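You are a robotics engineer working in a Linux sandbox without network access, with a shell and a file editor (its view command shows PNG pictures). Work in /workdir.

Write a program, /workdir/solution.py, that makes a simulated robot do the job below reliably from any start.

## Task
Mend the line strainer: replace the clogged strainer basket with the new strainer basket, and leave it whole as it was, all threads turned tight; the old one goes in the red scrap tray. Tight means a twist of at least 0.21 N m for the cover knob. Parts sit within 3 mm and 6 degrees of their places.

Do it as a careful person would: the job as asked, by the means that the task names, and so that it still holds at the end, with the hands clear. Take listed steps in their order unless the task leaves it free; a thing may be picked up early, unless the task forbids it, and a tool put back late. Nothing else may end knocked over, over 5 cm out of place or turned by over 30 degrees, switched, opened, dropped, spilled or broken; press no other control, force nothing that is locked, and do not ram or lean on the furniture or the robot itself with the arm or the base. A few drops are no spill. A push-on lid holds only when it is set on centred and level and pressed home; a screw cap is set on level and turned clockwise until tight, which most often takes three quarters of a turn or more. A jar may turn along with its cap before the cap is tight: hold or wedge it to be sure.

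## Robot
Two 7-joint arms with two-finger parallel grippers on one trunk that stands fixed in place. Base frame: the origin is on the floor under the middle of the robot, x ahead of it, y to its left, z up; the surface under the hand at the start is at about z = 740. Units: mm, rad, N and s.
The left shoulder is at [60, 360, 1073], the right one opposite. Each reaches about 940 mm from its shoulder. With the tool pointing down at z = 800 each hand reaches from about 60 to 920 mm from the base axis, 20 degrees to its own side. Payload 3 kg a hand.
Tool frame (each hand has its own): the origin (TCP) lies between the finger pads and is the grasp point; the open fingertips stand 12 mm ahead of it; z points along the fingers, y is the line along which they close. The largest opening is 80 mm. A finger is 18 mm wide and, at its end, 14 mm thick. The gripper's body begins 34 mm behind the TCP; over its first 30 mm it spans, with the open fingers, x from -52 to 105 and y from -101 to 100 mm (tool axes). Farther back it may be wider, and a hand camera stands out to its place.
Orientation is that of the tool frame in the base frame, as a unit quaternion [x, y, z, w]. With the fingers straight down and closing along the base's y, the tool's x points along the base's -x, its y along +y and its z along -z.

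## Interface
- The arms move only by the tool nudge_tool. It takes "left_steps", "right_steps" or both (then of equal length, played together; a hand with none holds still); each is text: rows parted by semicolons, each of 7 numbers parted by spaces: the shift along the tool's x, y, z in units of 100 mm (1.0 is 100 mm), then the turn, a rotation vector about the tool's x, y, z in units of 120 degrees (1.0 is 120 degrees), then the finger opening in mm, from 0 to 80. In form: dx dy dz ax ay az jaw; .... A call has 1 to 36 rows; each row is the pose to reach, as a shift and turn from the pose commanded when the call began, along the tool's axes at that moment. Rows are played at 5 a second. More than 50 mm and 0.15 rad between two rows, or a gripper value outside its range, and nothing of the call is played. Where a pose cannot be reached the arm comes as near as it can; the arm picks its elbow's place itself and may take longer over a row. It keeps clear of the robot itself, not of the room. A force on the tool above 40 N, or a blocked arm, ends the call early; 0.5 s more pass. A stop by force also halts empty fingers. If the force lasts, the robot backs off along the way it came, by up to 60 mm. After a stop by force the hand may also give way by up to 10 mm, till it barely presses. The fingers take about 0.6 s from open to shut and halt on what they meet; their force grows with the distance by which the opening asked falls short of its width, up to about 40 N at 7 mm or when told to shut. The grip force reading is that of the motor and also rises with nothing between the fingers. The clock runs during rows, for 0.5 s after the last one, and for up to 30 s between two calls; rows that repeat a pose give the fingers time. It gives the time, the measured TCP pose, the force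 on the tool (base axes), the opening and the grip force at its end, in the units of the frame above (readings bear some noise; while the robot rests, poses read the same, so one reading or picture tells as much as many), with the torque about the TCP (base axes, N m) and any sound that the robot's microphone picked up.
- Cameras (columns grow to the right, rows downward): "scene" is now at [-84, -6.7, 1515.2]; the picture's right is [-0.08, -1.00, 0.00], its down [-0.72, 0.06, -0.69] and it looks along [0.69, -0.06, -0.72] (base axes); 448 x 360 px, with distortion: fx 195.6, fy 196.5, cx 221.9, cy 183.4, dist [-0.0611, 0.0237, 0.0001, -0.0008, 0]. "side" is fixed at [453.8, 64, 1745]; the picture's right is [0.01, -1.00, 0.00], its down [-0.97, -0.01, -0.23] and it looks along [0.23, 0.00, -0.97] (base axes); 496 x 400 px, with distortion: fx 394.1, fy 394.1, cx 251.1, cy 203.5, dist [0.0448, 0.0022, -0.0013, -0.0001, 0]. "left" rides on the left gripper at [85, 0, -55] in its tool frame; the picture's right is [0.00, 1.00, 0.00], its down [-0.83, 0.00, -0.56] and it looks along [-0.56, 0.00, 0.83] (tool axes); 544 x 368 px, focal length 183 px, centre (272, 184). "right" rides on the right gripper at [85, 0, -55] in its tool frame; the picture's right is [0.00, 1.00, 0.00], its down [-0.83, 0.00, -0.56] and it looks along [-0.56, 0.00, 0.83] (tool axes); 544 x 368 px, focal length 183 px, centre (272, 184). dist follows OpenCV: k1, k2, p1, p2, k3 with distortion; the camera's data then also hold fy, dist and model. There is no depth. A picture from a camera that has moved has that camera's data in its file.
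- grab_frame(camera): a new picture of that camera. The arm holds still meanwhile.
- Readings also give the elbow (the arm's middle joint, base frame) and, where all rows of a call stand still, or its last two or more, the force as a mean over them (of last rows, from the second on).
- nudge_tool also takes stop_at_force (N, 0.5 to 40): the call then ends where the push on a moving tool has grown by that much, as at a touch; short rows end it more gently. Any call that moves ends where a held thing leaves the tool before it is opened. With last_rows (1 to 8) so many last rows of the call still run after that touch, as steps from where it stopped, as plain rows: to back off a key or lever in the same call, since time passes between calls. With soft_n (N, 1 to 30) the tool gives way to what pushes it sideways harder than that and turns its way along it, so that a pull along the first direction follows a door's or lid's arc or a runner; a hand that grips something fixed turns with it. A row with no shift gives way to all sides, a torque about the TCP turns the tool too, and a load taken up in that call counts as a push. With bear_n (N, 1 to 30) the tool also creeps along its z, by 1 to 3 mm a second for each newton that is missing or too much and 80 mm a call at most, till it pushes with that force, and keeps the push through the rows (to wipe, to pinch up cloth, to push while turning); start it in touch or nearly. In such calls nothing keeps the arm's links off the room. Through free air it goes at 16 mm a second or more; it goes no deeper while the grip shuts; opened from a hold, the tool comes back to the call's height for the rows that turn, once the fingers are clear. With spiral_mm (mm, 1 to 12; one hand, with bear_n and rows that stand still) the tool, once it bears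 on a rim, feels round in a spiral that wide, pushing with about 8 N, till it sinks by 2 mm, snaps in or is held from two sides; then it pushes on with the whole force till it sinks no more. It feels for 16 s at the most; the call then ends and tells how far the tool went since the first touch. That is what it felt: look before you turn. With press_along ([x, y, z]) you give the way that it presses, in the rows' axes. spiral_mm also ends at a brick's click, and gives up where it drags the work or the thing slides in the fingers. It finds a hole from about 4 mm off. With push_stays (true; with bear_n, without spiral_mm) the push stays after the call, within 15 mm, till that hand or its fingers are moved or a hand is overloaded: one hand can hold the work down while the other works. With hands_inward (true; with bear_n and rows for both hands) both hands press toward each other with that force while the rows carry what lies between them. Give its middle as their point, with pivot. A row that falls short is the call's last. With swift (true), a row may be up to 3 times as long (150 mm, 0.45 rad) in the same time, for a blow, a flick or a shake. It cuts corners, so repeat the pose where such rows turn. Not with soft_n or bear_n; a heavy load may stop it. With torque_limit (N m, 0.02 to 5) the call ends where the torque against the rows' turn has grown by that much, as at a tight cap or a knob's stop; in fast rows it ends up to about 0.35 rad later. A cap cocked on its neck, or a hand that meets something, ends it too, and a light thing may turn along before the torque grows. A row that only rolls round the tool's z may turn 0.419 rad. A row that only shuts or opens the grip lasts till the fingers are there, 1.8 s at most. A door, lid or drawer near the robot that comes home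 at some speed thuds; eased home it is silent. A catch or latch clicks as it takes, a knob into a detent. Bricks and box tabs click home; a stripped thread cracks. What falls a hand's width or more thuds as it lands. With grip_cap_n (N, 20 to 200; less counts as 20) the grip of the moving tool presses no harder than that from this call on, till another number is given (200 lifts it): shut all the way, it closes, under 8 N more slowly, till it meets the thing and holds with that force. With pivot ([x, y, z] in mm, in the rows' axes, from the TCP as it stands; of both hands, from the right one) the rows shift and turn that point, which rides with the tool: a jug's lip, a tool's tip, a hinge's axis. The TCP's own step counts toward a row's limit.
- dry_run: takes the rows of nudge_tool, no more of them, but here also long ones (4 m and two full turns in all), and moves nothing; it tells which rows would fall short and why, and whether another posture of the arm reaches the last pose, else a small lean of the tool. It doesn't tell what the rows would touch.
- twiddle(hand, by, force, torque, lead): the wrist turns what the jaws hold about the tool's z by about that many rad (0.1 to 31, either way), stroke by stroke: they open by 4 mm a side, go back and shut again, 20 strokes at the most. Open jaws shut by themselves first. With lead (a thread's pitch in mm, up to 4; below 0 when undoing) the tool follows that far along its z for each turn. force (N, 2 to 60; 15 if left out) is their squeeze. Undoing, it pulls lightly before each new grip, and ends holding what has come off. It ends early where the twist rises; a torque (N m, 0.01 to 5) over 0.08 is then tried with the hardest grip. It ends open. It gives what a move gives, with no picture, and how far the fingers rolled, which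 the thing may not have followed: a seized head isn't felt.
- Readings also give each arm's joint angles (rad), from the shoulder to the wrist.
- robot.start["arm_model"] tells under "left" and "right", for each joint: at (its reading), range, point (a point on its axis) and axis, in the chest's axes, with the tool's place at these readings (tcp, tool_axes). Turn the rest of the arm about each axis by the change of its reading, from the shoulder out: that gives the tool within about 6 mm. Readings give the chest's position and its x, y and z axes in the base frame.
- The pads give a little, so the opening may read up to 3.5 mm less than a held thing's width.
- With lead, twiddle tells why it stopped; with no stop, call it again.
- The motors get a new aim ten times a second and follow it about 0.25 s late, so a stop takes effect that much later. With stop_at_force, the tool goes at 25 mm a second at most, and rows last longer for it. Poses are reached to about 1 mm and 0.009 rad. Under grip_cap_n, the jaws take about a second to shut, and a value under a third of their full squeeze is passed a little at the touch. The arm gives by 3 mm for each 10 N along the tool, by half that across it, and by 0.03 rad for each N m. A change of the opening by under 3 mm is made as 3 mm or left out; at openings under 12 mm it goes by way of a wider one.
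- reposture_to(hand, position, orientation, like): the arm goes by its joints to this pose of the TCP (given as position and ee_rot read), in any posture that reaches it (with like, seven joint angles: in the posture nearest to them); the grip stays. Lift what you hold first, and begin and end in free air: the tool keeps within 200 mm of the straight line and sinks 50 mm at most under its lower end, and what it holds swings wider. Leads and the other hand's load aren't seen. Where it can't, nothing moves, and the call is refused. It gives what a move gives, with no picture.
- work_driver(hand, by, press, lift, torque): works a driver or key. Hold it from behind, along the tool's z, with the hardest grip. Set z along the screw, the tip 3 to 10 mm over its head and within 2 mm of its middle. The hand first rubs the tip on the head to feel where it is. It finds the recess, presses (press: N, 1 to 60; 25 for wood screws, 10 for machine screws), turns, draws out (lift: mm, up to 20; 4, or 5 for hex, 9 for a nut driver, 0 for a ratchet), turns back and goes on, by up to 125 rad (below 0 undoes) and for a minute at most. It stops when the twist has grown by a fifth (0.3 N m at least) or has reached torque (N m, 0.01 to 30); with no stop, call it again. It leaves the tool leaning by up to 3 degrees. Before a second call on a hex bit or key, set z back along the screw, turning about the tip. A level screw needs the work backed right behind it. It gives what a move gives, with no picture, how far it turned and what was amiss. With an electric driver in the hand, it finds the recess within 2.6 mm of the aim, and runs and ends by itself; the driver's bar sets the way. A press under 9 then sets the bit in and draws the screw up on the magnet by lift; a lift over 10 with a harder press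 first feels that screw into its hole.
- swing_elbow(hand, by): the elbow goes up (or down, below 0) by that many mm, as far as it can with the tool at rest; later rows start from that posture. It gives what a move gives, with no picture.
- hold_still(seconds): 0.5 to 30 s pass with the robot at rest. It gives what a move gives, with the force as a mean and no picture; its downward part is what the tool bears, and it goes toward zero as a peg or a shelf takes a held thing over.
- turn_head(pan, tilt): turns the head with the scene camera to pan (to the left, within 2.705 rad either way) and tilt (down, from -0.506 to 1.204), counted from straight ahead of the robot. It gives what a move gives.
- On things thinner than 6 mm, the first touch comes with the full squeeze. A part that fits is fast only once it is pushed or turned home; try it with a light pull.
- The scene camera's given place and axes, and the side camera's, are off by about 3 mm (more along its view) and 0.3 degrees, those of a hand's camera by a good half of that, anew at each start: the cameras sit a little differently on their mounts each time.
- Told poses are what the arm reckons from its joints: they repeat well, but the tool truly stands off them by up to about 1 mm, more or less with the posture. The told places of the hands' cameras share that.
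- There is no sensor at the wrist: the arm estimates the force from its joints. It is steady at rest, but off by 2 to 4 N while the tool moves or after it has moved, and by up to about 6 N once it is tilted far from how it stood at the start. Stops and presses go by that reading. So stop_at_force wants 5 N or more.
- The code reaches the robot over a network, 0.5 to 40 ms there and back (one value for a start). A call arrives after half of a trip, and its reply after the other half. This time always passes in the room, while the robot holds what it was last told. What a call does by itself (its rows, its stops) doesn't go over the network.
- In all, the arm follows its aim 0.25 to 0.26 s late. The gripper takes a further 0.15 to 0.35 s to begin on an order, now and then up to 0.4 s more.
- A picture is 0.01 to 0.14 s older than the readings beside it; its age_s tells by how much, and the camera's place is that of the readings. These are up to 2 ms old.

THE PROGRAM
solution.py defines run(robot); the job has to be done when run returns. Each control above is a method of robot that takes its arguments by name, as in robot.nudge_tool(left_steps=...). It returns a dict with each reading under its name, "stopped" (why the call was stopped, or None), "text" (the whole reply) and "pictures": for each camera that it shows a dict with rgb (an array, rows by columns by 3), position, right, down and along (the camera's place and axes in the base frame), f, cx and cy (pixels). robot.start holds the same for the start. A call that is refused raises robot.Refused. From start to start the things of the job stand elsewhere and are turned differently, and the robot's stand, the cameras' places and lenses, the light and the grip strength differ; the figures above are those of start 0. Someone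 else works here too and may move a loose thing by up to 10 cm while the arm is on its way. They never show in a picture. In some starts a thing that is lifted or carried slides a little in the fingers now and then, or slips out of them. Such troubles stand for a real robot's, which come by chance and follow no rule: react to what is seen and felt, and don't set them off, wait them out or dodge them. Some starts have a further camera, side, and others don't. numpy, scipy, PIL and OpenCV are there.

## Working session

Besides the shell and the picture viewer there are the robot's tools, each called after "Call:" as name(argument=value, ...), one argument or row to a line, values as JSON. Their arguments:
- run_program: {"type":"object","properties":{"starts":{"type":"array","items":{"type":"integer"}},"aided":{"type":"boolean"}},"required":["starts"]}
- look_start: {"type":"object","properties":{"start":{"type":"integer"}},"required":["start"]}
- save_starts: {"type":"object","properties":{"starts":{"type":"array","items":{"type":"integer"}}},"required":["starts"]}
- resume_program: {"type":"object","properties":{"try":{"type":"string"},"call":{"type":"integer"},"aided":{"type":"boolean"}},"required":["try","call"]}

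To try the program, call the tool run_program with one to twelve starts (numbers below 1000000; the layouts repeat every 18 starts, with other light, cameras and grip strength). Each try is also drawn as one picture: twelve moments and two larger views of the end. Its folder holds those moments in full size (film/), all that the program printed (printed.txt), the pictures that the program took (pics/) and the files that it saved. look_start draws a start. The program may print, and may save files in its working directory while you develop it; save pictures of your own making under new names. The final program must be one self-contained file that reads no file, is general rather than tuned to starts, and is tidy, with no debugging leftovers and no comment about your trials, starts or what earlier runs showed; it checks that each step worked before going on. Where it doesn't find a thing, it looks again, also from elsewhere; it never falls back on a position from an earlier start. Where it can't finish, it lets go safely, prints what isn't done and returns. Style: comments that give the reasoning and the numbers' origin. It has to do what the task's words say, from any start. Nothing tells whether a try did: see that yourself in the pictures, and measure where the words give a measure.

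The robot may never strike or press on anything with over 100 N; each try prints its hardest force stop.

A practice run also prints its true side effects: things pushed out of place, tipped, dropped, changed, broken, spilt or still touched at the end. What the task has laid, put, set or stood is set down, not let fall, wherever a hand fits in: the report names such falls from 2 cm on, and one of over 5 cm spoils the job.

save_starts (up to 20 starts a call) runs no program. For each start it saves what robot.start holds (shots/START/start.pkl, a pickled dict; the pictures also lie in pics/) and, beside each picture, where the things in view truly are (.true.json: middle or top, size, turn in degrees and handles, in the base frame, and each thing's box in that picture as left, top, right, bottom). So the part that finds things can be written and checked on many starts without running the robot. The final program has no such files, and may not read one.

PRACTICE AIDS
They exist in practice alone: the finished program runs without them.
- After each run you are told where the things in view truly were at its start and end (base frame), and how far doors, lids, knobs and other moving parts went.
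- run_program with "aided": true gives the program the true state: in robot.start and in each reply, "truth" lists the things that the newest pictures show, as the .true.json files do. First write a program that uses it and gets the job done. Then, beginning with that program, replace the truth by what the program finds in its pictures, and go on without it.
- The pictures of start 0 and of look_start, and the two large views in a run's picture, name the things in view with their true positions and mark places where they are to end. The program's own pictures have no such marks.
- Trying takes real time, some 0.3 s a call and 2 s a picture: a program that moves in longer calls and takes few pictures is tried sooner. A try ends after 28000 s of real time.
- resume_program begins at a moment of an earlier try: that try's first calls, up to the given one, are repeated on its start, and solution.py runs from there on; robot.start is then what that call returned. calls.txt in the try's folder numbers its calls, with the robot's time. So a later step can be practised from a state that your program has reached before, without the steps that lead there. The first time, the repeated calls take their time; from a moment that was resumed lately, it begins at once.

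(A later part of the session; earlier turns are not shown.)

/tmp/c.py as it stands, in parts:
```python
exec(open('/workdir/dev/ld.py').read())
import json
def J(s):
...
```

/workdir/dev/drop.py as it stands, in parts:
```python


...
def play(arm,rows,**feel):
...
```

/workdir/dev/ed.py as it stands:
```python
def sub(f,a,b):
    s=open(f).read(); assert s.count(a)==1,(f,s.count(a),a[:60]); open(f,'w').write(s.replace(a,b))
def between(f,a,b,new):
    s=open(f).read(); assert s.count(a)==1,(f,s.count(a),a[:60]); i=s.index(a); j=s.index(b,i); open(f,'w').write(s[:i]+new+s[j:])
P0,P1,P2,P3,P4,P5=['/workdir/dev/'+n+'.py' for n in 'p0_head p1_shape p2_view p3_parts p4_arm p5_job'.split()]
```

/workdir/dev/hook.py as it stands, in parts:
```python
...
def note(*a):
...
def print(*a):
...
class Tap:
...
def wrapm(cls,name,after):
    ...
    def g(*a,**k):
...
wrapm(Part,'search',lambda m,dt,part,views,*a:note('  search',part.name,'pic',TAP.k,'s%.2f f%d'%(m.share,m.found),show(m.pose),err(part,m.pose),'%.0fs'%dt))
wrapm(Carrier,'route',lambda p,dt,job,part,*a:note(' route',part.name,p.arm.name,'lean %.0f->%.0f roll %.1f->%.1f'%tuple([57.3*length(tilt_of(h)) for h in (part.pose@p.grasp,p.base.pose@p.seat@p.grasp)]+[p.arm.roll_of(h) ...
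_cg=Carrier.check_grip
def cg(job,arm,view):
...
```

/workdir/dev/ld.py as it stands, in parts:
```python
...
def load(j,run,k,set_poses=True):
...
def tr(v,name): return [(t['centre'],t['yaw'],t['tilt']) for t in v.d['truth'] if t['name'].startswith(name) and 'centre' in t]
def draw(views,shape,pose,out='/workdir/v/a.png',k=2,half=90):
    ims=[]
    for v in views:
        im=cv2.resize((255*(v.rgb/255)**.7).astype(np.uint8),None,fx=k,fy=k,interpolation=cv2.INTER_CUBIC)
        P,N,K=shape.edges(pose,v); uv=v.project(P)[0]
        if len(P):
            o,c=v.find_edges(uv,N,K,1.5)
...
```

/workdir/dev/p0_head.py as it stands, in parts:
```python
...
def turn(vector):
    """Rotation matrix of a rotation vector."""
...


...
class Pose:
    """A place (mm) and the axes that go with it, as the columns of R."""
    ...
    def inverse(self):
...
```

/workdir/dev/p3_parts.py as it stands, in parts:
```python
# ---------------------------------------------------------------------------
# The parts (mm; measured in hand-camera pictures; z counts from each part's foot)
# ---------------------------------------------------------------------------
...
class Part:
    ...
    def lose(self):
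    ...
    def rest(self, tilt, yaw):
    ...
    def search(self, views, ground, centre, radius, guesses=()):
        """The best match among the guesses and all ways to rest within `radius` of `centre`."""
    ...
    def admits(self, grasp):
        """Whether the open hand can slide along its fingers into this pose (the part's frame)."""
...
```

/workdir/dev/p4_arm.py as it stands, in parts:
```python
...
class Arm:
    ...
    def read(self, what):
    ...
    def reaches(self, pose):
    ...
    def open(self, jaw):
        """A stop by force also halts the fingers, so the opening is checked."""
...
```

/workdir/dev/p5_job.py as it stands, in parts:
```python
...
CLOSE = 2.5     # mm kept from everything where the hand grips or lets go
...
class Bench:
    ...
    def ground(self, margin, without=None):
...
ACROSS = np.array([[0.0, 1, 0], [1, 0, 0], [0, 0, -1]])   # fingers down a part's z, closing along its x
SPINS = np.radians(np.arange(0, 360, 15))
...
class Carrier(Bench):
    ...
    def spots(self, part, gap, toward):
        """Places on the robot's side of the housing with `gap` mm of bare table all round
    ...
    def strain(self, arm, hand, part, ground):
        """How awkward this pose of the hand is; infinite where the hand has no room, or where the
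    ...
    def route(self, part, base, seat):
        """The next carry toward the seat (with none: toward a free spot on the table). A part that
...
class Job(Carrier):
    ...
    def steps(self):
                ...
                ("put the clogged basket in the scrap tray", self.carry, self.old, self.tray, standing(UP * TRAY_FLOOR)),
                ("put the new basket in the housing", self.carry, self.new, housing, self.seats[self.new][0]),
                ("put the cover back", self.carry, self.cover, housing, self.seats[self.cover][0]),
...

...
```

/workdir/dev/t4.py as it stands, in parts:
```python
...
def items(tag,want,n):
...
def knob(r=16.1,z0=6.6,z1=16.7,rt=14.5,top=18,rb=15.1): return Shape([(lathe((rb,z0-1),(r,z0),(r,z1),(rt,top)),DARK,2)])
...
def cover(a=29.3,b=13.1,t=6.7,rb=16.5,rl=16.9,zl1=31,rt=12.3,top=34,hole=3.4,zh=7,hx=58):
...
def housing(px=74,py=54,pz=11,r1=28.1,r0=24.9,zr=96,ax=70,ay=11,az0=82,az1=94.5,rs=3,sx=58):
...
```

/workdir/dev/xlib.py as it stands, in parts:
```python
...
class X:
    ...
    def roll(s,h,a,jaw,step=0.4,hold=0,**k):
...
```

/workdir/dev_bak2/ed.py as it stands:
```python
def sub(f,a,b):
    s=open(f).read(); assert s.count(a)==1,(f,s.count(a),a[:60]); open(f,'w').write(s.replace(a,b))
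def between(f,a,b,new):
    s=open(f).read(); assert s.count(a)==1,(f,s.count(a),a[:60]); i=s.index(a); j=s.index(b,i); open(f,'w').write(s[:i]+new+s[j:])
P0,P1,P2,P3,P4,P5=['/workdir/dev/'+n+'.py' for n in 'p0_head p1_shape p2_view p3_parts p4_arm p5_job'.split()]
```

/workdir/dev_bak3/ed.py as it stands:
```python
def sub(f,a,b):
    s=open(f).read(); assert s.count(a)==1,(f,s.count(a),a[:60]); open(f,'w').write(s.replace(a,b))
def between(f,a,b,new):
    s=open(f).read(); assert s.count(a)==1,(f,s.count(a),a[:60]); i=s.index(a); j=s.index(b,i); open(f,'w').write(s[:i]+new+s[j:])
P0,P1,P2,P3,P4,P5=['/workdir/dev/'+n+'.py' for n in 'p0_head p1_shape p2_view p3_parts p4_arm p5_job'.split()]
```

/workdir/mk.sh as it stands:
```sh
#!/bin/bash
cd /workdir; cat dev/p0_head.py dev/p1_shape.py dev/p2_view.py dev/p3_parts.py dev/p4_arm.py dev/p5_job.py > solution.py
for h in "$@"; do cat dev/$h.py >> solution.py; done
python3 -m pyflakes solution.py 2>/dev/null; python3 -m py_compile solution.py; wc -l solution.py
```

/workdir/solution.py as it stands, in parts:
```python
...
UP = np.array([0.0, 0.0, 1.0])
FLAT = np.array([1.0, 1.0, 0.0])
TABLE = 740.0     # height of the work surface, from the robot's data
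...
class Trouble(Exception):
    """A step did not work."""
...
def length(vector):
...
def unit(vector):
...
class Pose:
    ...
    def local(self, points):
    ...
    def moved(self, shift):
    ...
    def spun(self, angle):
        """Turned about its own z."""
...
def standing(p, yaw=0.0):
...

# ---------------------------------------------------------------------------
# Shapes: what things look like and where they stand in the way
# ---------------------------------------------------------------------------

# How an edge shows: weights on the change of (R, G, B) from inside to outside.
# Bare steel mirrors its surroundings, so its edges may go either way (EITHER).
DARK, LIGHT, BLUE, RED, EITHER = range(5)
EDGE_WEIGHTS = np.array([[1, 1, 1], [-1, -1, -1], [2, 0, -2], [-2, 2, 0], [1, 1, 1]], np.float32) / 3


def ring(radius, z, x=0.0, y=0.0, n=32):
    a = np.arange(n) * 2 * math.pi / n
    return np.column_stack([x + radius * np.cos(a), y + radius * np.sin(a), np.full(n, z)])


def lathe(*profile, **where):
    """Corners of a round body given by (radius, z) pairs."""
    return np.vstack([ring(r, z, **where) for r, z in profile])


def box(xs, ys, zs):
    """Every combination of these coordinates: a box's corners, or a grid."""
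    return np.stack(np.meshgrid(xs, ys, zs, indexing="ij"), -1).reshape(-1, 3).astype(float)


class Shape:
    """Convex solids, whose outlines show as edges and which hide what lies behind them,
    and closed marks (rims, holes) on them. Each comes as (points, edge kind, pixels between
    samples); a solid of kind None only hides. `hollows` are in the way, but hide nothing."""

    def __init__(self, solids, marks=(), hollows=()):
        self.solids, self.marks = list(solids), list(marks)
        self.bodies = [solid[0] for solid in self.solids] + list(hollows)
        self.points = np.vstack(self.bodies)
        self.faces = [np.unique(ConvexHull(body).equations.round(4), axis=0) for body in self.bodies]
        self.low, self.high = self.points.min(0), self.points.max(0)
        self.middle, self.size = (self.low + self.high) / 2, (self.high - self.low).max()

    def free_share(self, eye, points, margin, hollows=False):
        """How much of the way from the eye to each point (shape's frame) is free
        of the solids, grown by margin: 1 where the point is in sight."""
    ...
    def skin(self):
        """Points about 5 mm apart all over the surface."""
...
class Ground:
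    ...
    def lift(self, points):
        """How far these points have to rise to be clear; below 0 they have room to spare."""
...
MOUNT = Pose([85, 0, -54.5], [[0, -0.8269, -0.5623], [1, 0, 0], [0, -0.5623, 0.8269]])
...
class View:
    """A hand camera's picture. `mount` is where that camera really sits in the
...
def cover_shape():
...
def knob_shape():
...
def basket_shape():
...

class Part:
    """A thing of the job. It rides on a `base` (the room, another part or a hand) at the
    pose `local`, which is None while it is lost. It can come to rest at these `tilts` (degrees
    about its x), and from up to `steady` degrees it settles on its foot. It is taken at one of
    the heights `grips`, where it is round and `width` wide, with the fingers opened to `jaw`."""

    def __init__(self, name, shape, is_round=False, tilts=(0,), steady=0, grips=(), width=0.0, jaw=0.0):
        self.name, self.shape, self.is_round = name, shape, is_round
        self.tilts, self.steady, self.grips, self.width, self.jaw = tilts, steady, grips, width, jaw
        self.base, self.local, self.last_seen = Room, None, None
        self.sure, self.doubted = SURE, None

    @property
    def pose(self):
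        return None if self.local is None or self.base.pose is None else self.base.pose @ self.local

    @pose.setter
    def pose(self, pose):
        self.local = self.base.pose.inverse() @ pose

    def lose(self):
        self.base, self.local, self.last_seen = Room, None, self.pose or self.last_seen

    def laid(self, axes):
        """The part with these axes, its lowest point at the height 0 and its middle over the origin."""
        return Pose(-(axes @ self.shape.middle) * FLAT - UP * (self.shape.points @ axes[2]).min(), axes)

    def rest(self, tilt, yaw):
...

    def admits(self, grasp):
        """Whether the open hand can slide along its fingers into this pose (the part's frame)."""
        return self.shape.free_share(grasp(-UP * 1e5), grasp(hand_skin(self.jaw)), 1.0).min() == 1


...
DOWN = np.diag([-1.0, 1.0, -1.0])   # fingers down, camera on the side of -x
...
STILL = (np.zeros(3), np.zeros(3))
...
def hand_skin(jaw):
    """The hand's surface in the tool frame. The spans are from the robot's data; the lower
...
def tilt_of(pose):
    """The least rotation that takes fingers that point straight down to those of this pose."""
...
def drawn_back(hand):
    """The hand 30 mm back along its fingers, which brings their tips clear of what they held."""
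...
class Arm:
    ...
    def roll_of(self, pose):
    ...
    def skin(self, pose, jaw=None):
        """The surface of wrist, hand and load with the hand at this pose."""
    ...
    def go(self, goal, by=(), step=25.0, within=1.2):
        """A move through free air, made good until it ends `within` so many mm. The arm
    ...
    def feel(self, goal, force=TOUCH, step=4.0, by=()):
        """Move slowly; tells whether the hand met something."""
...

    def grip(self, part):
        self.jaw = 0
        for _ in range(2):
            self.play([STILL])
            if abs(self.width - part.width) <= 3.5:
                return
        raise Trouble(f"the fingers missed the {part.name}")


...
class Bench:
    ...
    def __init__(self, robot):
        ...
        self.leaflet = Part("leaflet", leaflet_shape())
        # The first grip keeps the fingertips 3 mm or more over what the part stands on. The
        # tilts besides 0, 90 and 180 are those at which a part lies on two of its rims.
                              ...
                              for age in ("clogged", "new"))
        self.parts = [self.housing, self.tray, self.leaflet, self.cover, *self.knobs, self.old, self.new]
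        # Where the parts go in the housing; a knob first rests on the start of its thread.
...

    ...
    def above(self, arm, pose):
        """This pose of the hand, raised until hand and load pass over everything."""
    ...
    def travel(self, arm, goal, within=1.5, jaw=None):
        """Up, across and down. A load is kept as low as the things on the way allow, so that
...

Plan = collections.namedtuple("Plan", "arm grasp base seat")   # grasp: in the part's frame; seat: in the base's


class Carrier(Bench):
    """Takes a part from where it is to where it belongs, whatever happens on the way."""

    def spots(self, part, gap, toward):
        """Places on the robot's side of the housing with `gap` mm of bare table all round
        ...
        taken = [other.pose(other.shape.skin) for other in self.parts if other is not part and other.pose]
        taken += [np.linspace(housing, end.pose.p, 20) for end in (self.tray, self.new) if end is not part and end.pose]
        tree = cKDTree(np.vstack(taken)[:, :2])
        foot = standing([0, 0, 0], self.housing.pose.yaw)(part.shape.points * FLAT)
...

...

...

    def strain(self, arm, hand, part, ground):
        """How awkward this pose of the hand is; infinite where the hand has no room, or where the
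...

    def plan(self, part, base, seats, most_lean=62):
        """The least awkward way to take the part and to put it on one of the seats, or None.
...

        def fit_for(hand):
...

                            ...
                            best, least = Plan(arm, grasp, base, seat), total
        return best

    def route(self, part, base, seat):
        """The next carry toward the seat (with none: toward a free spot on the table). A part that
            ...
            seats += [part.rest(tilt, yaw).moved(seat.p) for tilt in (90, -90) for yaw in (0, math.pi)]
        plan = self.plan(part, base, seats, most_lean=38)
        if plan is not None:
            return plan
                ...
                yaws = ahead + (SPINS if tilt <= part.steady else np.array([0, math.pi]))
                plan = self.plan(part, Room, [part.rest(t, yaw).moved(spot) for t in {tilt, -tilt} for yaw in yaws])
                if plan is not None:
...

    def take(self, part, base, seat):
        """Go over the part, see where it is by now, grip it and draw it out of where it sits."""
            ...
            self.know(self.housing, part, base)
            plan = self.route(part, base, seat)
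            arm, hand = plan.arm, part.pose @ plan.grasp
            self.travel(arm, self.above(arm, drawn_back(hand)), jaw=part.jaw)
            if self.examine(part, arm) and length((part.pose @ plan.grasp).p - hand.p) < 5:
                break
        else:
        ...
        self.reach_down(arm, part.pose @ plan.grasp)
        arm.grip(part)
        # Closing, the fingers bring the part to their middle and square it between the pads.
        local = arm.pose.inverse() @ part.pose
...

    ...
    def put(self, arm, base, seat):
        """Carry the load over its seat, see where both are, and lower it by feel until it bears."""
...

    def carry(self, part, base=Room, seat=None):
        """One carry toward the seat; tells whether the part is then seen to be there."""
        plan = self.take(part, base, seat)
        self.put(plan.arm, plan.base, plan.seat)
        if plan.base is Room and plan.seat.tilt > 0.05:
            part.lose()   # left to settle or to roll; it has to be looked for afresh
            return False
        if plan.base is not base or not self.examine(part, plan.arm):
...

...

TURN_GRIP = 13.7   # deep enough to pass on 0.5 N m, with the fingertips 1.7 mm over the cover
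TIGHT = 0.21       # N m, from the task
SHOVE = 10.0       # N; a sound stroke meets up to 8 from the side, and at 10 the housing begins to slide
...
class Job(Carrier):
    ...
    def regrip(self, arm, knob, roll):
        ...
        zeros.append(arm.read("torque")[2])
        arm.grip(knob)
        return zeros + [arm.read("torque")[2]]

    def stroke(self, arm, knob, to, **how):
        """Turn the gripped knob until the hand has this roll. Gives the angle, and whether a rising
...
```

View /workdir/runs/034_start215/film.png

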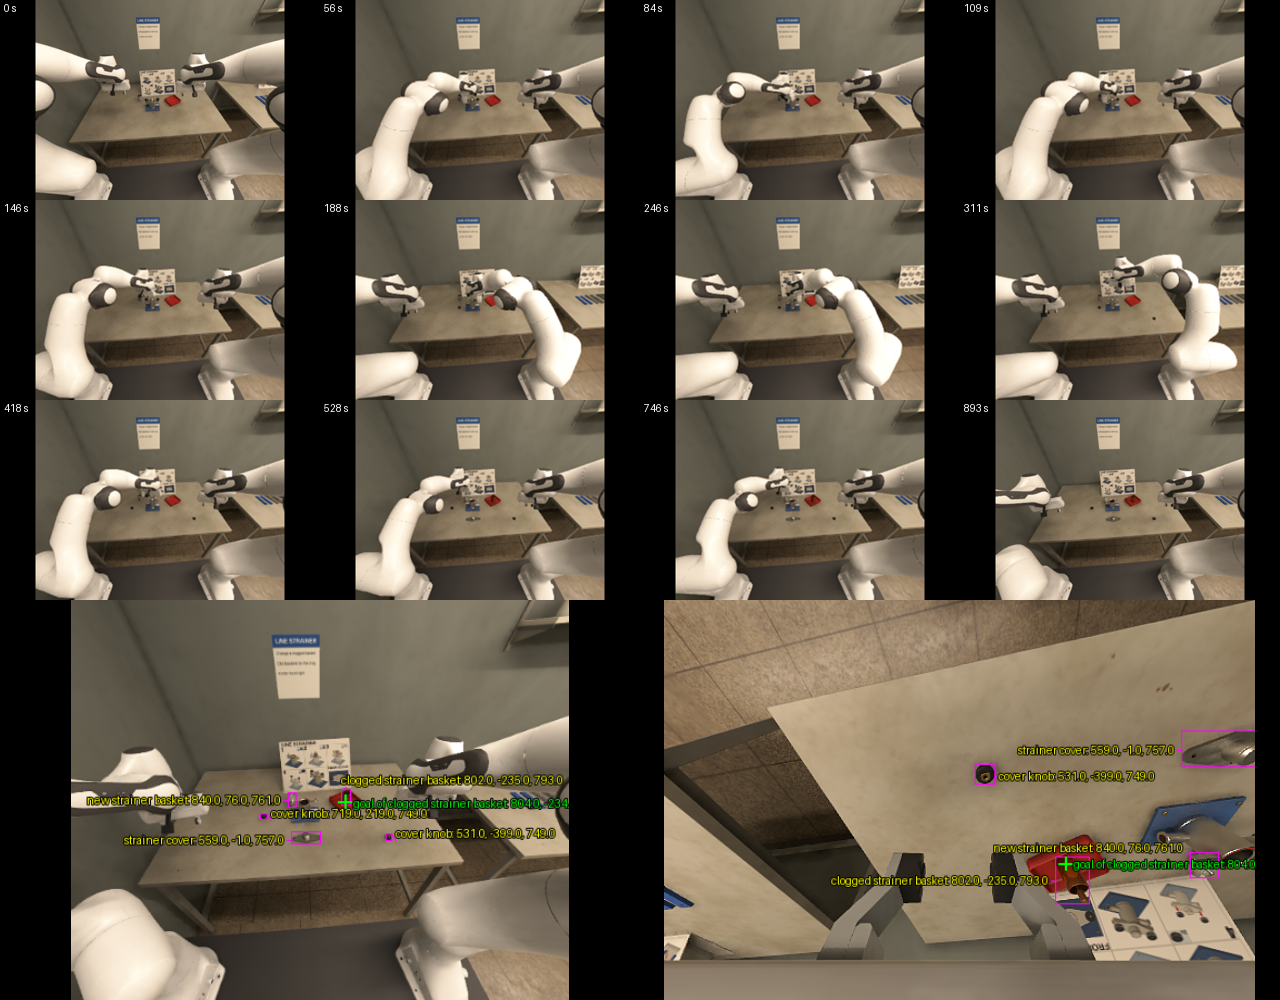

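```bash
cd /workdir && grep -n "\.width\|\.jaw\|\.grips" dev/p3_parts.py dev/p4_arm.py dev/p5_job.py dev/hook.py dev/drop.py | grep -v "self.jaw\|arm.jaw ==" | cut -c1-170; cat > /tmp/feas.py <<'E'
__name__='x'
exec(open('/tmp/c.py').read().replace("'/workdir/dev/ld.py').read())","'/workdir/dev/ld.py').read().replace('/workdir/solution.py',__import__('sys').argv[1]))"))
LAY={}
for l in open('/tmp/o1'):
    f=l.split(' | '); g=[x.replace('new  ','new ').replace('new basket','new').split() for x in f[2:]]
    LAY[int(f[0])]=[standing([*map(float,x[1].split(',')),TABLE],math.radians(float(x[2][1:]))) for x in g]
def setup(s):
    j=J(s); j.overviews=[View(j.robot.start['pictures'][a.name],a.pose.p,80,MOUNT,j.parts) for a in j.arms]
    j.housing.pose,j.tray.pose,j.leaflet.pose,j.new.pose=LAY[s]
    for p,st in zip(j.knobs,j.studs): p.pose=standing(j.spots(p,45,j.housing.pose(st.p))[0])
    j.cover.pose=standing(j.spots(j.cover,45,j.housing.pose.p)[0],j.housing.pose.yaw)
    return j
if __name__=='x' and len(sys.argv)>2:
  which=sys.argv[2]; tot=[0,0]
  for s in map(int,sys.argv[3:]):
    j=setup(s); rng=np.random.default_rng(s); part=getattr(j,which)
    if which=='new': a=j.new.pose.p; j.old.pose=j.tray.pose.moved(UP*4); base,seat=j.housing,j.seats[j.new][0]
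    else: a=j.tray.pose.p; base,seat=j.tray,standing(UP*4)
    part.lose(); g=j.ground(0); bad=[]; n=0; t=time.time()
    while n<12:
        p=a+(j.housing.pose.p-a)*rng.random()+rng.normal(0,55,3)*FLAT
        pose=part.rest(90,rng.random()*6.283).moved(p)
        if which=='old' and (abs(j.tray.pose.local(p)[:2])<60).all(): continue
        if g.lift(pose(part.shape.skin))>0.1: continue
        n+=1; part.pose=pose
        try: j.route(part,base,seat)
        except Trouble: bad.append('%d,%d y%d'%(*p[:2],57.3*pose.yaw))
    tot[0]+=len(bad); tot[1]+=n
    print(s,len(bad),'%.0fs'%(time.time()-t),'; '.join(bad),flush=True)
  print(tot)
E
cp solution.py /tmp/sol_a.py; cp /tmp/o1 /tmp/lay.txt; sed -i "s#open('/tmp/o1')#open('/tmp/lay.txt')#" /tmp/feas.py; (python3 /tmp/feas.py /tmp/sol_a.py new 0 3 5 7 8 > /tmp/f1 & python3 /tmp/feas.py /tmp/sol_a.py new 9 12 13 14 17 > /tmp/f2; wait); cat /tmp/f1 /tmp/f2
```

```text
dev/p3_parts.py:119:        stereo = len(views) > 1 and bool(self.grips)
dev/p3_parts.py:166:                 if NEAREST < tile[0] < (FARTHEST if self.grips else math.inf)
dev/p3_parts.py:167:                 for lead in scan(self.shape, rests, views, tile, half, ground if self.grips else None)[:3]]
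dev/p4_arm.py:130:        if self.load is not None and self.width < self.load.width - 6:
dev/p4_arm.py:190:            if abs(self.width - jaw) <= 1.5:
dev/p4_arm.py:193:        if self.width < jaw - 3:
dev/p4_arm.py:200:            if abs(self.width - part.width) <= 3.5:
dev/p5_job.py:141:        fell = part.grips and last is not None
dev/p5_job.py:193:            view = View(self.robot.start["pictures"][arm.name], arm.pose.p, arm.jaw, MOUNT, self.parts)
dev/p5_job.py:257:        if any(ground.lift(arm.skin(pose, part.jaw)) > 0 for pose in (hand, drawn_back(hand))):
dev/p5_job.py:271:                for rank, height in enumerate(part.grips):
dev/p5_job.py:319:            self.travel(arm, self.above(arm, drawn_back(hand)), jaw=part.jaw)
dev/p5_job.py:396:        arm.open(part.jaw)
dev/p5_job.py:413:                arm.open(part.jaw)
dev/p5_job.py:416:            arm.open(min(80, arm.width + 8))
dev/p5_job.py:486:            self.travel(arm, self.above(arm, arm.at(thought + UP * TURN_GRIP)), within=2.5, jaw=knob.jaw)
dev/p5_job.py:498:        arm.open(knob.width + 8)
dev/p5_job.py:512:        if arm.width < knob.width - 6:
dev/p5_job.py:521:        arm.open(knob.width + 8)
dev/hook.py:40:    pickle.dump(dict(picture=pic,hand=arm.name,tcp=v.tool.p,jaw=v.jaw,truth=TAP.truth,mount=(arm.mount.p,arm.mount.R),poses=[p.pose and (p.pose.p,p.pose.R)
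dev/drop.py:20:            arm.robot.nudge_tool(**{arm.name+'_steps':'0 0 0 0 0 0 %d'%(arm.load.width+8)})
0 6 45s 598,116 y128; 787,168 y-60; 627,71 y121; 804,41 y-6; 618,132 y3; 613,119 y60
3 6 37s 927,300 y-38; 806,148 y-12; 818,132 y18; 834,39 y-119; 825,176 y7; 823,110 y136
5 10 34s 642,48 y6; 814,-8 y-72; 806,87 y-117; 830,56 y-4; 832,188 y17; 832,130 y131; 821,139 y135; 801,124 y-60; 817,66 y-179; 821,113 y-27
7 12 41s 885,128 y-178; 865,62 y12; 855,164 y96; 942,151 y130; 901,175 y-118; 833,171 y-11; 871,101 y160; 907,105 y-66; 880,49 y-44; 937,165 y14; 878,145 y111; 929,161 y-14
8 6 41s 637,115 y34; 870,116 y18; 889,226 y-11; 770,165 y-9; 709,249 y33; 835,69 y7
[40, 60]
9 1 90s 635,106 y113
12 5 44s 676,-49 y150; 688,69 y86; 648,50 y43; 694,8 y20; 689,94 y147
13 10 39s 874,11 y-5; 789,122 y-65; 795,110 y10; 864,178 y164; 844,238 y150; 859,151 y-33; 834,164 y121; 860,125 y41; 673,138 y-18; 872,48 y-139
14 6 38s 656,266 y-9; 637,170 y141; 579,240 y102; 684,255 y87; 665,275 y-3; 640,167 y178
17 8 26s 889,174 y-28; 858,3 y4; 775,156 y-49; 856,208 y-27; 814,59 y-85; 838,88 y138; 857,283 y131; 844,64 y-55
[30, 60]
```

```bash
cd /workdir && cat > /tmp/f3.py <<'E'
import sys; sys.argv=['x','/tmp/sol_a.py']
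exec(open('/tmp/feas.py').read())
for s,x,y,a in ((0,598,116,128),(0,627,71,121),(0,618,132,3),(14,579,240,102),(14,656,266,-9),(7,885,128,-178),(5,832,188,17),(13,844,238,150)):
    j=setup(s); j.old.pose=j.tray.pose.moved(UP*4); part=j.new; part.pose=pose=part.rest(90,math.radians(a)).moved([x,y,TABLE])
    print(s,x,y,a,'stem',pose(UP*91),[p.pose.p[:2] for p in (j.housing,j.cover,*j.knobs)])
    g=j.ground(CLOSE,part); C=collections.Counter()
    for slant in np.radians(np.arange(-180,180,5)):
        for spin in SPINS:
            grasp=Pose(UP*91,turn(UP*spin)@turn([slant,0,0])@ACROSS); h=pose@grasp
            if abs(h.R[2,1])<.25 and -h.R[2,2]>math.cos(math.radians(62)):
                for arm in j.arms:
                    r='reach' if not arm.reaches(h) else 'reach130' if not arm.reaches(h.moved(UP*130)) else 'room' if j.strain(arm,h,part,g)==math.inf else 'admit' if not part.admits(grasp) else 'ok'
                    C[arm.name[0]+r]+=1
    print('   ',dict(C))
E
python3 /tmp/f3.py
```

```text
0 598 116 128 stem [630.5 141.4 761.1] [array([721.,  49.]), array([641., 289.]), array([721., 189.]), array([601., -11.])]
    {'lreach': 13, 'rreach': 36, 'lroom': 37, 'rroom': 14}
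0 627 71 121 stem [662.4  92.3 761.1] [array([721.,  49.]), array([641., 289.]), array([721., 189.]), array([601., -11.])]
    {'lreach': 16, 'rreach': 36, 'lroom': 34, 'rroom': 14}
0 618 132 3 stem [620.2  90.8 761.1] [array([721.,  49.]), array([641., 289.]), array([721., 189.]), array([601., -11.])]
    {'lreach': 30, 'rreach': 36, 'lroom': 20, 'rroom': 14}
14 579 240 102 stem [619.4 248.6 761.1] [array([722., 149.]), array([502., 149.]), array([602., 209.]), array([602.,  89.])]
    {'lreach': 20, 'rreach': 50, 'lroom': 30}
14 656 266 -9 stem [649.5 225.2 761.1] [array([722., 149.]), array([502., 149.]), array([602., 209.]), array([602.,  89.])]
    {'lroom': 39, 'rreach': 50, 'lreach': 11}
7 885 128 -178 stem [883.6 169.3 761.1] [array([770.,  49.]), array([610.,  49.]), array([770., 189.]), array([690., -91.])]
    {'lreach': 50, 'rreach': 50}
5 832 188 17 stem [844.1 148.5 761.1] [array([720.,  50.]), array([560., 110.]), array([720., 190.]), array([600., -10.])]
    {'lreach': 42, 'rreach': 50, 'lroom': 7, 'ladmit': 1}
13 844 238 150 stem [864.6 273.8 761.1] [array([771.,   0.]), array([611.,   0.]), array([731., 140.]), array([ 671., -120.])]
    {'lreach': 36, 'rreach': 50, 'lroom': 14}
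```

```bash
cd /workdir && python3 - <<'E'
import glob,re,collections
C=collections.Counter(); N=0
for f in sorted(glob.glob('runs/0[2-3]*_start*/out.txt')):
    L=open(f).read().split('\n'); N+=1
    for i,l in enumerate(L):
        m=re.search(r'the (.*) slipped',l)
        if m:
            inj=any('INJECTED' in x for x in L[max(0,i-2):i])
            acc=next((x for x in L[i:] if 'accept '+m.group(1) in x and 'True' in x),'')
            t=re.search(r'\] y\S+ t(\S+)',acc)
            C[('inj' if inj else 'nat',m.group(1),'up' if t and float(t.group(1))<8 else 'tilt')]+=1
print(N); [print(k,v) for k,v in sorted(C.items())]
E
cat > /tmp/f4.py <<'E'
import sys; A=sys.argv[1:]; sys.argv=['x','/tmp/sol_a.py']
exec(open('/tmp/feas.py').read())
def can(j,part,g,grips,skews,side=.25):
    pose=part.pose
    for h,jaw in grips:
      part.jaw=jaw
      for skew in np.radians(skews):
        c=pose(UP*h); q=Pose(c,turn(UP*skew))@pose.moved(-c)
        if skew and G0.lift(q(part.shape.skin))>1: continue
        for slant in np.radians(np.arange(-180,180,10)):
          for spin in SPINS:
            hand=q@Pose(UP*h,turn(UP*spin)@turn([slant,0,0])@ACROSS)
            if abs(hand.R[2,1])<side and -hand.R[2,2]>.47:
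                for arm in j.arms:
                    if j.strain(arm,hand,part,g)<math.inf and part.admits(pose.inverse()@hand): return True
    return False
tot=collections.Counter()
for s in map(int,A):
    j=setup(s); rng=np.random.default_rng(s); part=j.new; a=j.new.pose.p; j.old.pose=j.tray.pose.moved(UP*4)
    part.lose(); G0=j.ground(0); g=j.ground(CLOSE); n=0; bad=[]
    while n<12:
        p=a+(j.housing.pose.p-a)*rng.random()+rng.normal(0,55,3)*FLAT
        pose=part.rest(90,rng.random()*6.283).moved(p)
        if G0.lift(pose(part.shape.skin))>0.1: continue
        n+=1; part.pose=pose
        k='stem' if can(j,part,g,[(91,34)],[0]) else 'body' if can(j,part,g,[(h,52) for h in (36,8,64)],[0]) else 'skew20' if can(j,part,g,[(h,62) for h in (36,8,64)],[20,-20]) else 'skew40' if can(j,part,g,[(h,80) for h in (36,12,60)],[40,-40]) else 'none'
        tot[k]+=1
        if k=='none': bad.append('%d,%d y%d'%(*(p-j.housing.pose.p)[:2],57.3*pose.yaw))
    print(s,j.housing.pose.p[:2],'; '.join(bad),flush=True)
print(dict(tot))
E
(python3 /tmp/f4.py 0 3 5 7 8 > /tmp/f1 & python3 /tmp/f4.py 9 12 13 14 17 > /tmp/f2; wait); cat /tmp/f1 /tmp/f2
```

```text
36
('inj', 'clogged basket', 'up') 2
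('inj', 'cover', 'tilt') 2
('inj', 'cover', 'up') 4
('inj', 'knob', 'tilt') 2
('inj', 'knob', 'up') 10
('inj', 'new basket', 'tilt') 1
('inj', 'new basket', 'up') 1
('nat', 'knob', 'up') 2
('nat', 'new basket', 'tilt') 1
0 [721.  49.] 83,-7 y-6
3 [720.  49.] 207,251 y-38; 114,-9 y-119
5 [720.  50.] -77,-1 y6; 94,-58 y-72; 110,6 y-4; 97,16 y-179
7 [770.  49.] 115,79 y-178; 95,13 y12; 172,102 y130; 101,52 y160; 137,56 y-66; 110,0 y-44; 167,116 y14; 108,96 y111; 159,112 y-14
8 [721.  50.] 168,176 y-11; 114,19 y7
{'stem': 19, 'body': 18, 'none': 18, 'skew20': 5}
9 [721.  49.] 
12 [771.  98.] -76,-89 y20
13 [771.   0.] 103,11 y-5; 93,178 y164; 101,48 y-139
14 [722. 149.] -81,18 y178
17 [721.   0.] 137,3 y4
{'stem': 28, 'body': 21, 'none': 6, 'skew20': 4, 'skew40': 1}
```

```bash
cd /workdir && python3 - <<'E'
exec(open('/workdir/dev/ed.py').read())
sub(P3,'''class Part:
    """A thing of the job. It rides on a `base` (the room, another part or a hand) at the
    pose `local`, which is None while it is lost. It can come to rest at these `tilts` (degrees
    about its x), and from up to `steady` degrees it settles on its foot. It is taken at one of
    the heights `grips`, where it is round and `width` wide, with the fingers opened to `jaw`."""

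    def __init__(self, name, shape, is_round=False, tilts=(0,), steady=0, grips=(), width=0.0, jaw=0.0):
        self.name, self.shape, self.is_round = name, shape, is_round
        self.tilts, self.steady, self.grips, self.width, self.jaw = tilts, steady, grips, width, jaw
''','''# A part is taken at this height, where it is round and so wide, with the fingers opened to `jaw`.
Grip = collections.namedtuple("Grip", "height width jaw")

# The first of each list keeps the fingertips 3 mm or more over what the part stands on;
# the others are for a part that has fallen over.
COVER_GRIPS = [Grip(26, 33.8, 48)]
KNOB_GRIPS = [Grip(height, 31, 40) for height in (15, 18, 11, 5, 0)]
BASKET_GRIPS = [Grip(91, 13.4, 34)] + [Grip(height, 42.2, 52) for height in (50, 64, 36, 22, 8)]


class Part:
    """A thing of the job. It rides on a `base` (the room, another part or a hand) at the
    pose `local`, which is None while it is lost. It can come to rest at these `tilts` (degrees
    about its x), and from up to `steady` degrees it settles on its foot. `grip` is that one
    of its `grips` by which it was last taken."""

    def __init__(self, name, shape, is_round=False, tilts=(0,), steady=0, grips=()):
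        self.name, self.shape, self.is_round = name, shape, is_round
        self.tilts, self.steady, self.grips, self.grip = tilts, steady, grips, next(iter(grips), None)
''')
sub(P3,'''    def admits(self, grasp):''','''    def admits(self, grasp, jaw):''')
sub(P3,"grasp(hand_skin(self.jaw))","grasp(hand_skin(jaw))")
sub(P4,"self.width < self.load.width - 6","self.width < self.load.grip.width - 6")
sub(P4,'''    def grip(self, part):
        self.jaw = 0
        for _ in range(2):
            self.play([STILL])
            if abs(self.width - part.width) <= 3.5:
                return
''','''    def shut_on(self, part, grip):
        self.jaw, part.grip = 0, grip
        for _ in range(2):
            self.play([STILL])
            if abs(self.width - grip.width) <= 3.5:
                return
''')
between(P5,'''        # The first grip keeps the fingertips''','''        self.parts = [''','''        # The tilts besides 0, 90 and 180 are those at which a part lies on two of its rims.
        self.cover = Part("cover", cover_shape(), False, (0, 116, 180), 40, COVER_GRIPS)
        self.knobs = [Part("knob", knob_shape(), True, (0, 43, 90, 180), 20, KNOB_GRIPS) for _ in range(2)]
        self.old, self.new = (Part(f"{age} basket", basket_shape(), True, (0, 90), 20, BASKET_GRIPS)
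                              for age in ("clogged", "new"))
''')
sub(P5,'''Plan = collections.namedtuple("Plan", "arm grasp base seat")''','''Plan = collections.namedtuple("Plan", "arm grip grasp base seat")''')
sub(P5,"def strain(self, arm, hand, part, ground):","def strain(self, arm, hand, jaw, ground):")
sub(P5,"arm.skin(pose, part.jaw)","arm.skin(pose, jaw)")
between(P5,'''                for rank, height in enumerate(part.grips):''','''        return best

    def route''','''                for rank, grip in enumerate(part.grips):
                    grasp = Pose(UP * grip.height, turn(UP * spin) @ turn([slant, 0, 0]) @ ACROSS)
                    if fit_for(pose @ grasp):
                        options.append((4 * length(tilt_of(pose @ grasp)) + rank, rank, spin, grasp))
        best, least = None, math.inf
        for bound, rank, spin, grasp in sorted(options, key=lambda option: option[0]):
            grip = part.grips[rank]
            for arm in self.arms if bound < least else ():
                cost = rank + 0.2 * (arm is not self.active) + self.strain(arm, pose @ grasp, grip.jaw, ground)
                for seat in seats if cost < least and part.admits(grasp, grip.jaw) else ():
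                    seat = seat.spun(-spin) if part.is_round else seat
                    hand = base.pose @ seat @ grasp
                    if fit_for(hand) and cost + 4 * length(tilt_of(hand)) + 0.4 * abs(arm.roll_of(hand)) < least:
                        total = cost + self.strain(arm, hand, grip.jaw, ground)
                        if total < least:
                            best, least = Plan(arm, grip, grasp, base, seat), total
''')
sub(P5,"drawn_back(hand)), jaw=part.jaw)","drawn_back(hand)), jaw=plan.grip.jaw)")
sub(P5,"        arm.grip(part)\n","        arm.shut_on(part, plan.grip)\n")
sub(P5,"        arm.open(part.jaw)\n        part.base","        arm.open(part.grip.jaw)\n        part.base")
sub(P5,"                arm.open(part.jaw)\n","                arm.open(part.grip.jaw)\n")
sub(P5,'''TURN_GRIP = 13.7   # deep enough to pass on 0.5 N m, with the fingertips 1.7 mm over the cover
''','''TURN_GRIP = Grip(13.7, 31, 39)   # deep enough to pass on 0.5 N m, with the fingertips 1.7 mm over the cover
''')
s=open(P5).read()
s=s.replace("UP * TURN_GRIP","UP * TURN_GRIP.height").replace("jaw=knob.jaw","jaw=TURN_GRIP.jaw").replace("arm.open(knob.width + 8)","arm.open(TURN_GRIP.jaw)").replace("arm.grip(knob)","arm.shut_on(knob, TURN_GRIP)").replace("knob.width - 6","TURN_GRIP.width - 6")
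open(P5,'w').write(s)
sub('/workdir/dev/drop.py','arm.load.width','arm.load.grip.width')
E
./mk.sh;  cp solution.py /tmp/sol_b.py; (python3 /tmp/feas.py /tmp/sol_b.py new 0 3 5 7 8 > /tmp/f1 & python3 /tmp/feas.py /tmp/sol_b.py new 9 12 13 14 17 > /tmp/f2; wait); cat /tmp/f1 /tmp/f2
```

```text
1498 solution.py
Still running in the background as job /tmp/bash_jobs.1000/5a527ed53b07 (pid 7135).
```

```bash
cat /tmp/f1 /tmp/f2
```

```text
0 1 292s 804,41 y-6
3 3 134s 927,300 y-38; 834,39 y-119; 823,110 y136
5 5 116s 642,48 y6; 814,-8 y-72; 830,56 y-4; 817,66 y-179; 821,113 y-27
7 10 92s 885,128 y-178; 865,62 y12; 942,151 y130; 833,171 y-11; 871,101 y160; 907,105 y-66; 880,49 y-44; 937,165 y14; 878,145 y111; 929,161 y-14
8 2 161s 889,226 y-11; 835,69 y7
[21, 60]
9 0 432s 
12 1 156s 694,8 y20
13 4 115s 874,11 y-5; 864,178 y164; 859,151 y-33; 872,48 y-139
14 1 143s 640,167 y178
17 5 69s 889,174 y-28; 858,3 y4; 856,208 y-27; 838,88 y138; 844,64 y-55
[11, 60]
```

```bash
cd /workdir && python3 - <<'E'
exec(open('/workdir/dev/ed.py').read())
between(P5,'''    def strain(self, arm, hand, jaw, ground):''','''    def route(self, part, base, seat):''','')
between(P5,'''# ---------------------------------------------------------------------------
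# Carrying a part''','''class Carrier(Bench):''','''# ---------------------------------------------------------------------------
# Carrying a part
# ---------------------------------------------------------------------------

ACROSS = np.array([[0.0, 1, 0], [1, 0, 0], [0, 0, -1]])   # fingers down a part's z, closing along its x
SPINS = np.radians(np.arange(0, 360, 15))
MOST_LEAN = 62   # degrees; leaning more, the hand's body is lower than its fingers
TRIES = 10

Plan = collections.namedtuple("Plan", "arm grip grasp base seat")   # grasp: in the part's frame; seat: in the base's


class Planner:
    """Works out the least awkward way to move a part from where it is now."""

    def __init__(self, bench, part):
        self.bench, self.part, self.ground = bench, part, bench.ground(CLOSE, part)
        self.options, self.takings = [], {}
        for slant in np.radians(np.arange(-180, 180, 5)):
            for spin in SPINS:
                axes = turn(UP * spin) @ turn([slant, 0, 0]) @ ACROSS
                hand = Pose(part.pose.p, part.pose.R @ axes)
                if self.hangs(hand, MOST_LEAN):
                    self.options += [(4 * length(tilt_of(hand)) + rank, rank, spin, Pose(UP * grip.height, axes))
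                                     for rank, grip in enumerate(part.grips)]
        self.options.sort(key=lambda option: option[0])

    @staticmethod
    def hangs(hand, most_lean):
        """The fingers have to close about level, so that the part hangs between them."""
        return abs(hand.R[2, 1]) < 0.25 and -hand.R[2, 2] > math.cos(math.radians(most_lean))

    def strain(self, arm, hand, jaw):
        """How awkward this pose of the hand is; infinite where the hand has no room, or where the
        arm doesn't reach it or the place 130 mm over it that a basket needs to clear the housing."""
        wrist, allowed = arm.wrist(hand)
        if not (allowed and all(self.ground.lift(arm.skin(pose, jaw)) <= 0 for pose in (hand, drawn_back(hand)))
                and arm.reaches(hand.moved(UP * 130)) and arm.reaches(drawn_back(hand))):
            return math.inf
        return 4 * length(tilt_of(hand)) + 0.4 * abs(arm.roll_of(hand)) + length(wrist - arm.shoulder) / 700

    def taking(self, arm, grip, grasp):
        if (arm, grasp) not in self.takings:
            cost = 0.2 * (arm is not self.bench.active) + self.strain(arm, self.part.pose @ grasp, grip.jaw)
            self.takings[arm, grasp] = cost if cost < math.inf and self.part.admits(grasp, grip.jaw) else math.inf
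        return self.takings[arm, grasp]

    def carry(self, base, seats, most_lean=MOST_LEAN):
        """How to take the part and to put it on one of the seats, or None."""
        best, least = None, math.inf
        for bound, rank, spin, grasp in self.options:
            grip = self.part.grips[rank]
            for arm in self.bench.arms if bound < least and self.hangs(self.part.pose @ grasp, most_lean) else ():
                cost = rank + self.taking(arm, grip, grasp)
                for seat in seats if cost < least else ():
                    seat = seat.spun(-spin) if self.part.is_round else seat
                    hand = base.pose @ seat @ grasp
                    if self.hangs(hand, most_lean) and cost + 4 * length(tilt_of(hand)) + 0.4 * abs(arm.roll_of(hand)) < least:
                        total = cost + self.strain(arm, hand, grip.jaw)
                        if total < least:
                            best, least = Plan(arm, grip, grasp, base, seat), total
        return best

    def trouble_at(self, p):
        """How far a place is from being handy: 200 mm from the housing's middle leave room for the
        hand's width, and up to 760 mm from a shoulder the hand reaches the table at any roll."""
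        reach = min(length((p - arm.shoulder) * FLAT) for arm in self.bench.arms)
        return max(0, 200 - length((p - self.bench.housing.pose.p) * FLAT)) + 2 * max(0, reach - 760)

    def push(self):
        """How to push the part to a handier place with the shut fingers: the arm, and the hand's first
        and last pose; or None. Along or across its axis a round thing goes about the way that it is pushed."""
        pose, shape = self.part.pose, self.part.shape
        middle, bare, full = pose(shape.middle), self.bench.ground(0, self.part), self.bench.ground(CLOSE + 2)
        ahead = unit(np.cross(UP, pose.R[:, 2]) if pose.tilt > 0.3 else pose.R[:, 0] * FLAT)
        steps, strokes = np.arange(0, 101, 4)[:, None], []
        for way in (turn(UP * math.pi / 2 * k) @ ahead for k in range(4)):
            lifts = bare.lifts(pose(shape.skin), steps * way)
            strokes += [(way, far) for far in (32, 64, 100) if lifts[:far // 4 + 1].max() < max(lifts[0], 0) + 5]
        leans = np.vstack([ring(lean, 0, n=12 if lean else 1) for lean in np.radians([0, 12, 24, 36])])
        for way, far in sorted(strokes, key=lambda stroke: self.trouble_at(middle + stroke[0] * stroke[1])):
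            for axes in (turn(lean) @ turn(UP * spin) @ DOWN for lean in leans for spin in SPINS):
                hand = Pose(middle - 9 * axes[:, 2], axes)   # the fingertips 2 mm under the part's middle
                for arm in (arm for arm in self.bench.arms if arm.reaches(hand)):
                    skin = arm.skin(hand, SHUT)
                    behind = steps[full.lifts(skin, -steps * way) <= 0, 0]
                    if len(behind) and self.ground.lifts(skin, (steps[steps[:, 0] <= far] - behind[0]) * way).max() <= 0:
                        ends = hand.moved(-behind[0] * way), hand.moved((far - behind[0]) * way)
                        if all(arm.reaches(end.moved(UP * rise)) for end in ends for rise in (0, 100)):
                            return arm, *ends
        return None


''')
sub(P5,'''        plan = self.plan(part, base, seats, most_lean=38)
''','''        planner = Planner(self, part)
        plan = planner.carry(base, seats, most_lean=38)
''')
sub(P5,"plan = self.plan(part, Room, [part.rest","plan = planner.carry(Room, [part.rest")
sub(P5,'''        part.lose()
        raise Trouble(f"no hand can take the {part.name} where it lies")
''','''        return None

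    def nudge(self, part):
        """Push a part that no hand can take where it lies; afterwards it has to be looked for."""
        push = Planner(self, part).push()
        if push is not None:
            arm, start, end = push
            self.travel(arm, self.above(arm, start), jaw=SHUT)
            if not arm.feel(start, step=5):
                arm.feel(end)
            arm.go(arm.pose.moved(unit(start.p - end.p) * 4), within=4)
        part.lose()
''')
sub(P5,'''            plan = self.route(part, base, seat)
''','''            plan = self.route(part, base, seat)
            if plan is None:
                self.nudge(part)
                raise Trouble(f"no hand could take the {part.name} where it lay")
''')
sub(P5,'''MOST_LEAN = 62 ''','''SHUT = 2.0       # the opening for a push: fingers that press on each other would count as holding something
MOST_LEAN = 62 ''')
sub('/workdir/dev/hook.py',"lambda p,dt,job,part,*a:note(' route'","lambda p,dt,job,part,*a:note(' route None %.0fs'%dt) if p is None else note(' route'")
sub('/workdir/dev/hook.py',"_cg=Carrier.check_grip","wrapm(Planner,'push',lambda p,dt,pl:note(' push',p and (p[0].name,p[1].p,p[2].p,57.3*tilt_of(p[1]),p[0].roll_of(p[1])),'%.0fs'%dt))\n_cg=Carrier.check_grip")
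s=open('/tmp/feas.py').read()
s=s.replace('''        try: j.route(part,base,seat)
        except Trouble: bad.append('%d,%d y%d'%(*p[:2],57.3*pose.yaw))''','''        how=''
        for k in range(3):
            if j.route(part,base,seat): how+='ok'; break
            t1=time.time(); q=Planner(j,part).push()
            if q is None: how+='NONE'; break
            d=q[2].p-q[1].p; how+='(%d,%d l%d %ds)'%(*d[:2],57.3*length(tilt_of(q[1])),time.time()-t1); part.pose=part.pose.moved(d-unit(d)*6)
        if how!='ok': bad.append('%d,%d y%d '%(*p[:2],57.3*pose.yaw)+how)''')
open('/tmp/feas.py','w').write(s)
E
./mk.sh;  cp solution.py /tmp/sol_b.py; (timeout 560 python3 /tmp/feas.py /tmp/sol_b.py new 5 7 3 > /tmp/f1 & timeout 560 python3 /tmp/feas.py /tmp/sol_b.py new 13 17 12 14 > /tmp/f2; wait); cat /tmp/f1 /tmp/f2
```

```text
1557 solution.py
5 5 52s 642,48 y6 (-11,99 l12 0s)ok; 814,-8 y-72 (-9,30 l24 1s)NONE; 830,56 y-4 (-7,-99 l24 1s)(7,99 l24 1s)(-7,-99 l24 1s); 817,66 y-179 (0,-31 l12 1s)(0,-63 l24 2s)(-1,99 l24 1s); 821,113 y-27 (-14,-28 l12 1s)(-14,-28 l12 1s)NONE
7 10 61s 885,128 y-178 (0,-31 l24 2s)(0,-31 l36 1s)(0,-31 l36 1s); 865,62 y12 NONE; 942,151 y130 NONE; 833,171 y-11 NONE; 871,101 y160 (-10,-30 l24 1s)(-10,-30 l24 1s)NONE; 907,105 y-66 NONE; 880,49 y-44 NONE; 937,165 y14 NONE; 878,145 y111 (11,-29 l24 1s)NONE; 929,161 y-14 NONE
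3 3 48s 927,300 y-38 (20,24 l36 1s)NONE; 834,39 y-119 (-15,-27 l24 2s)(-15,-27 l24 0s)NONE; 823,110 y136 (23,-21 l12 1s)(23,-21 l12 1s)NONE
[18, 36]
13 4 34s 874,11 y-5 NONE; 864,178 y164 (8,30 l12 1s)(-8,-30 l24 1s)(8,30 l12 1s); 859,151 y-33 NONE; 872,48 y-139 NONE
17 5 55s 889,174 y-28 (-15,-28 l36 1s)(-15,-28 l36 1s)(15,28 l24 1s); 858,3 y4 NONE; 856,208 y-27 (-56,29 l24 0s)ok; 838,88 y138 (-21,-24 l24 1s)(24,-21 l24 1s)(-21,-24 l36 1s); 844,64 y-55 (18,-26 l24 1s)NONE
12 1 48s 694,8 y20 NONE
14 1 35s 640,167 y178 (2,99 l12 1s)ok
[11, 48]
```

```bash
cd /workdir && python3 - <<'E'
exec(open('/workdir/dev/ed.py').read())
sub(P5,'''    def spots(self, part, gap, toward):''','''    def way(self, end):
        """A basket's way from the housing to this place. One that falls on the housing topples the way
        that it was going or coming, and behind the housing no hand would reach it. So it
        rises and sinks at the housing's near corner, and goes the rest of the way low."""
        housing = self.housing.pose.p
        corner = housing + [-100, math.copysign(150, end[1] - housing[1]), 0]
        return np.array([housing, corner, end] if end[0] > housing[0] - 60 else [housing, end])

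    def spots(self, part, gap, toward):''')
sub(P5,'''        taken += [np.linspace(housing, end.pose.p, 20) for end in (self.tray, self.new) if end is not part and end.pose]
''','''        ways = [self.way(end.pose.p) for end in (self.tray, self.new) if end is not part and end.pose]
        taken += [np.linspace(way[:-1], way[1:], 20).reshape(-1, 3) for way in ways]
''')
sub(P5,'''        plan = self.take(part, base, seat)
        self.put(plan.arm, plan.base, plan.seat)
''','''        plan = self.take(part, base, seat)
        if part in (self.old, self.new):
            self.round_the_corner(plan)
        self.put(plan.arm, plan.base, plan.seat)
''')
sub(P5,'''    def carry(self, part, base=Room, seat=None):''','''    def round_the_corner(self, plan):
        """Take a basket that enters or leaves the housing to where its way bends, if it does."""
        arm, foot = plan.arm, plan.arm.load.pose.p
        near, far = sorted((foot, plan.base.pose(plan.seat.p)), key=lambda p: length((p - self.housing.pose.p) * FLAT))
        for corner in self.way(far)[1:-1] if length((near - self.housing.pose.p) * FLAT) < 10 else ():
            hand = self.above(arm, arm.pose.moved(corner - foot))
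            if arm.reaches(hand):
                self.travel(arm, hand, within=5)

    def carry(self, part, base=Room, seat=None):''')
E
./mk.sh;  cp solution.py /tmp/sol_b.py; cat > /tmp/f5.py <<'E'
import sys; sys.argv=['x','/tmp/sol_b.py']
exec(open('/tmp/feas.py').read())
im=np.full((3*330,6*300,3),255,np.uint8)
for s in range(18):
    j=setup(s); h=j.housing.pose.p; o=np.array([s%6*300+150,s//6*330+120])
    def px(p): return (o-(np.atleast_2d(p)[:,[1,0]]-h[[1,0]])*0.42).astype(np.int32)
    for p in j.parts:
        if p.pose: cv2.polylines(im,[cv2.convexHull(px(p.pose(p.shape.points)))],True,(0,0,255) if p is j.tray else (0,0,0),1)
    for e in (j.tray,j.new): cv2.polylines(im,[px(j.way(e.pose.p))],False,(0,160,0),1)
    cv2.putText(im,str(s),(int(o[0])-140,int(o[1])+150),0,.6,(255,0,0))
cv2.imwrite('/workdir/v/a.png',cv2.resize(im,None,fx=.8,fy=.8,interpolation=cv2.INTER_AREA))
E
python3 /tmp/f5.py
```

```text
1577 solution.py
```

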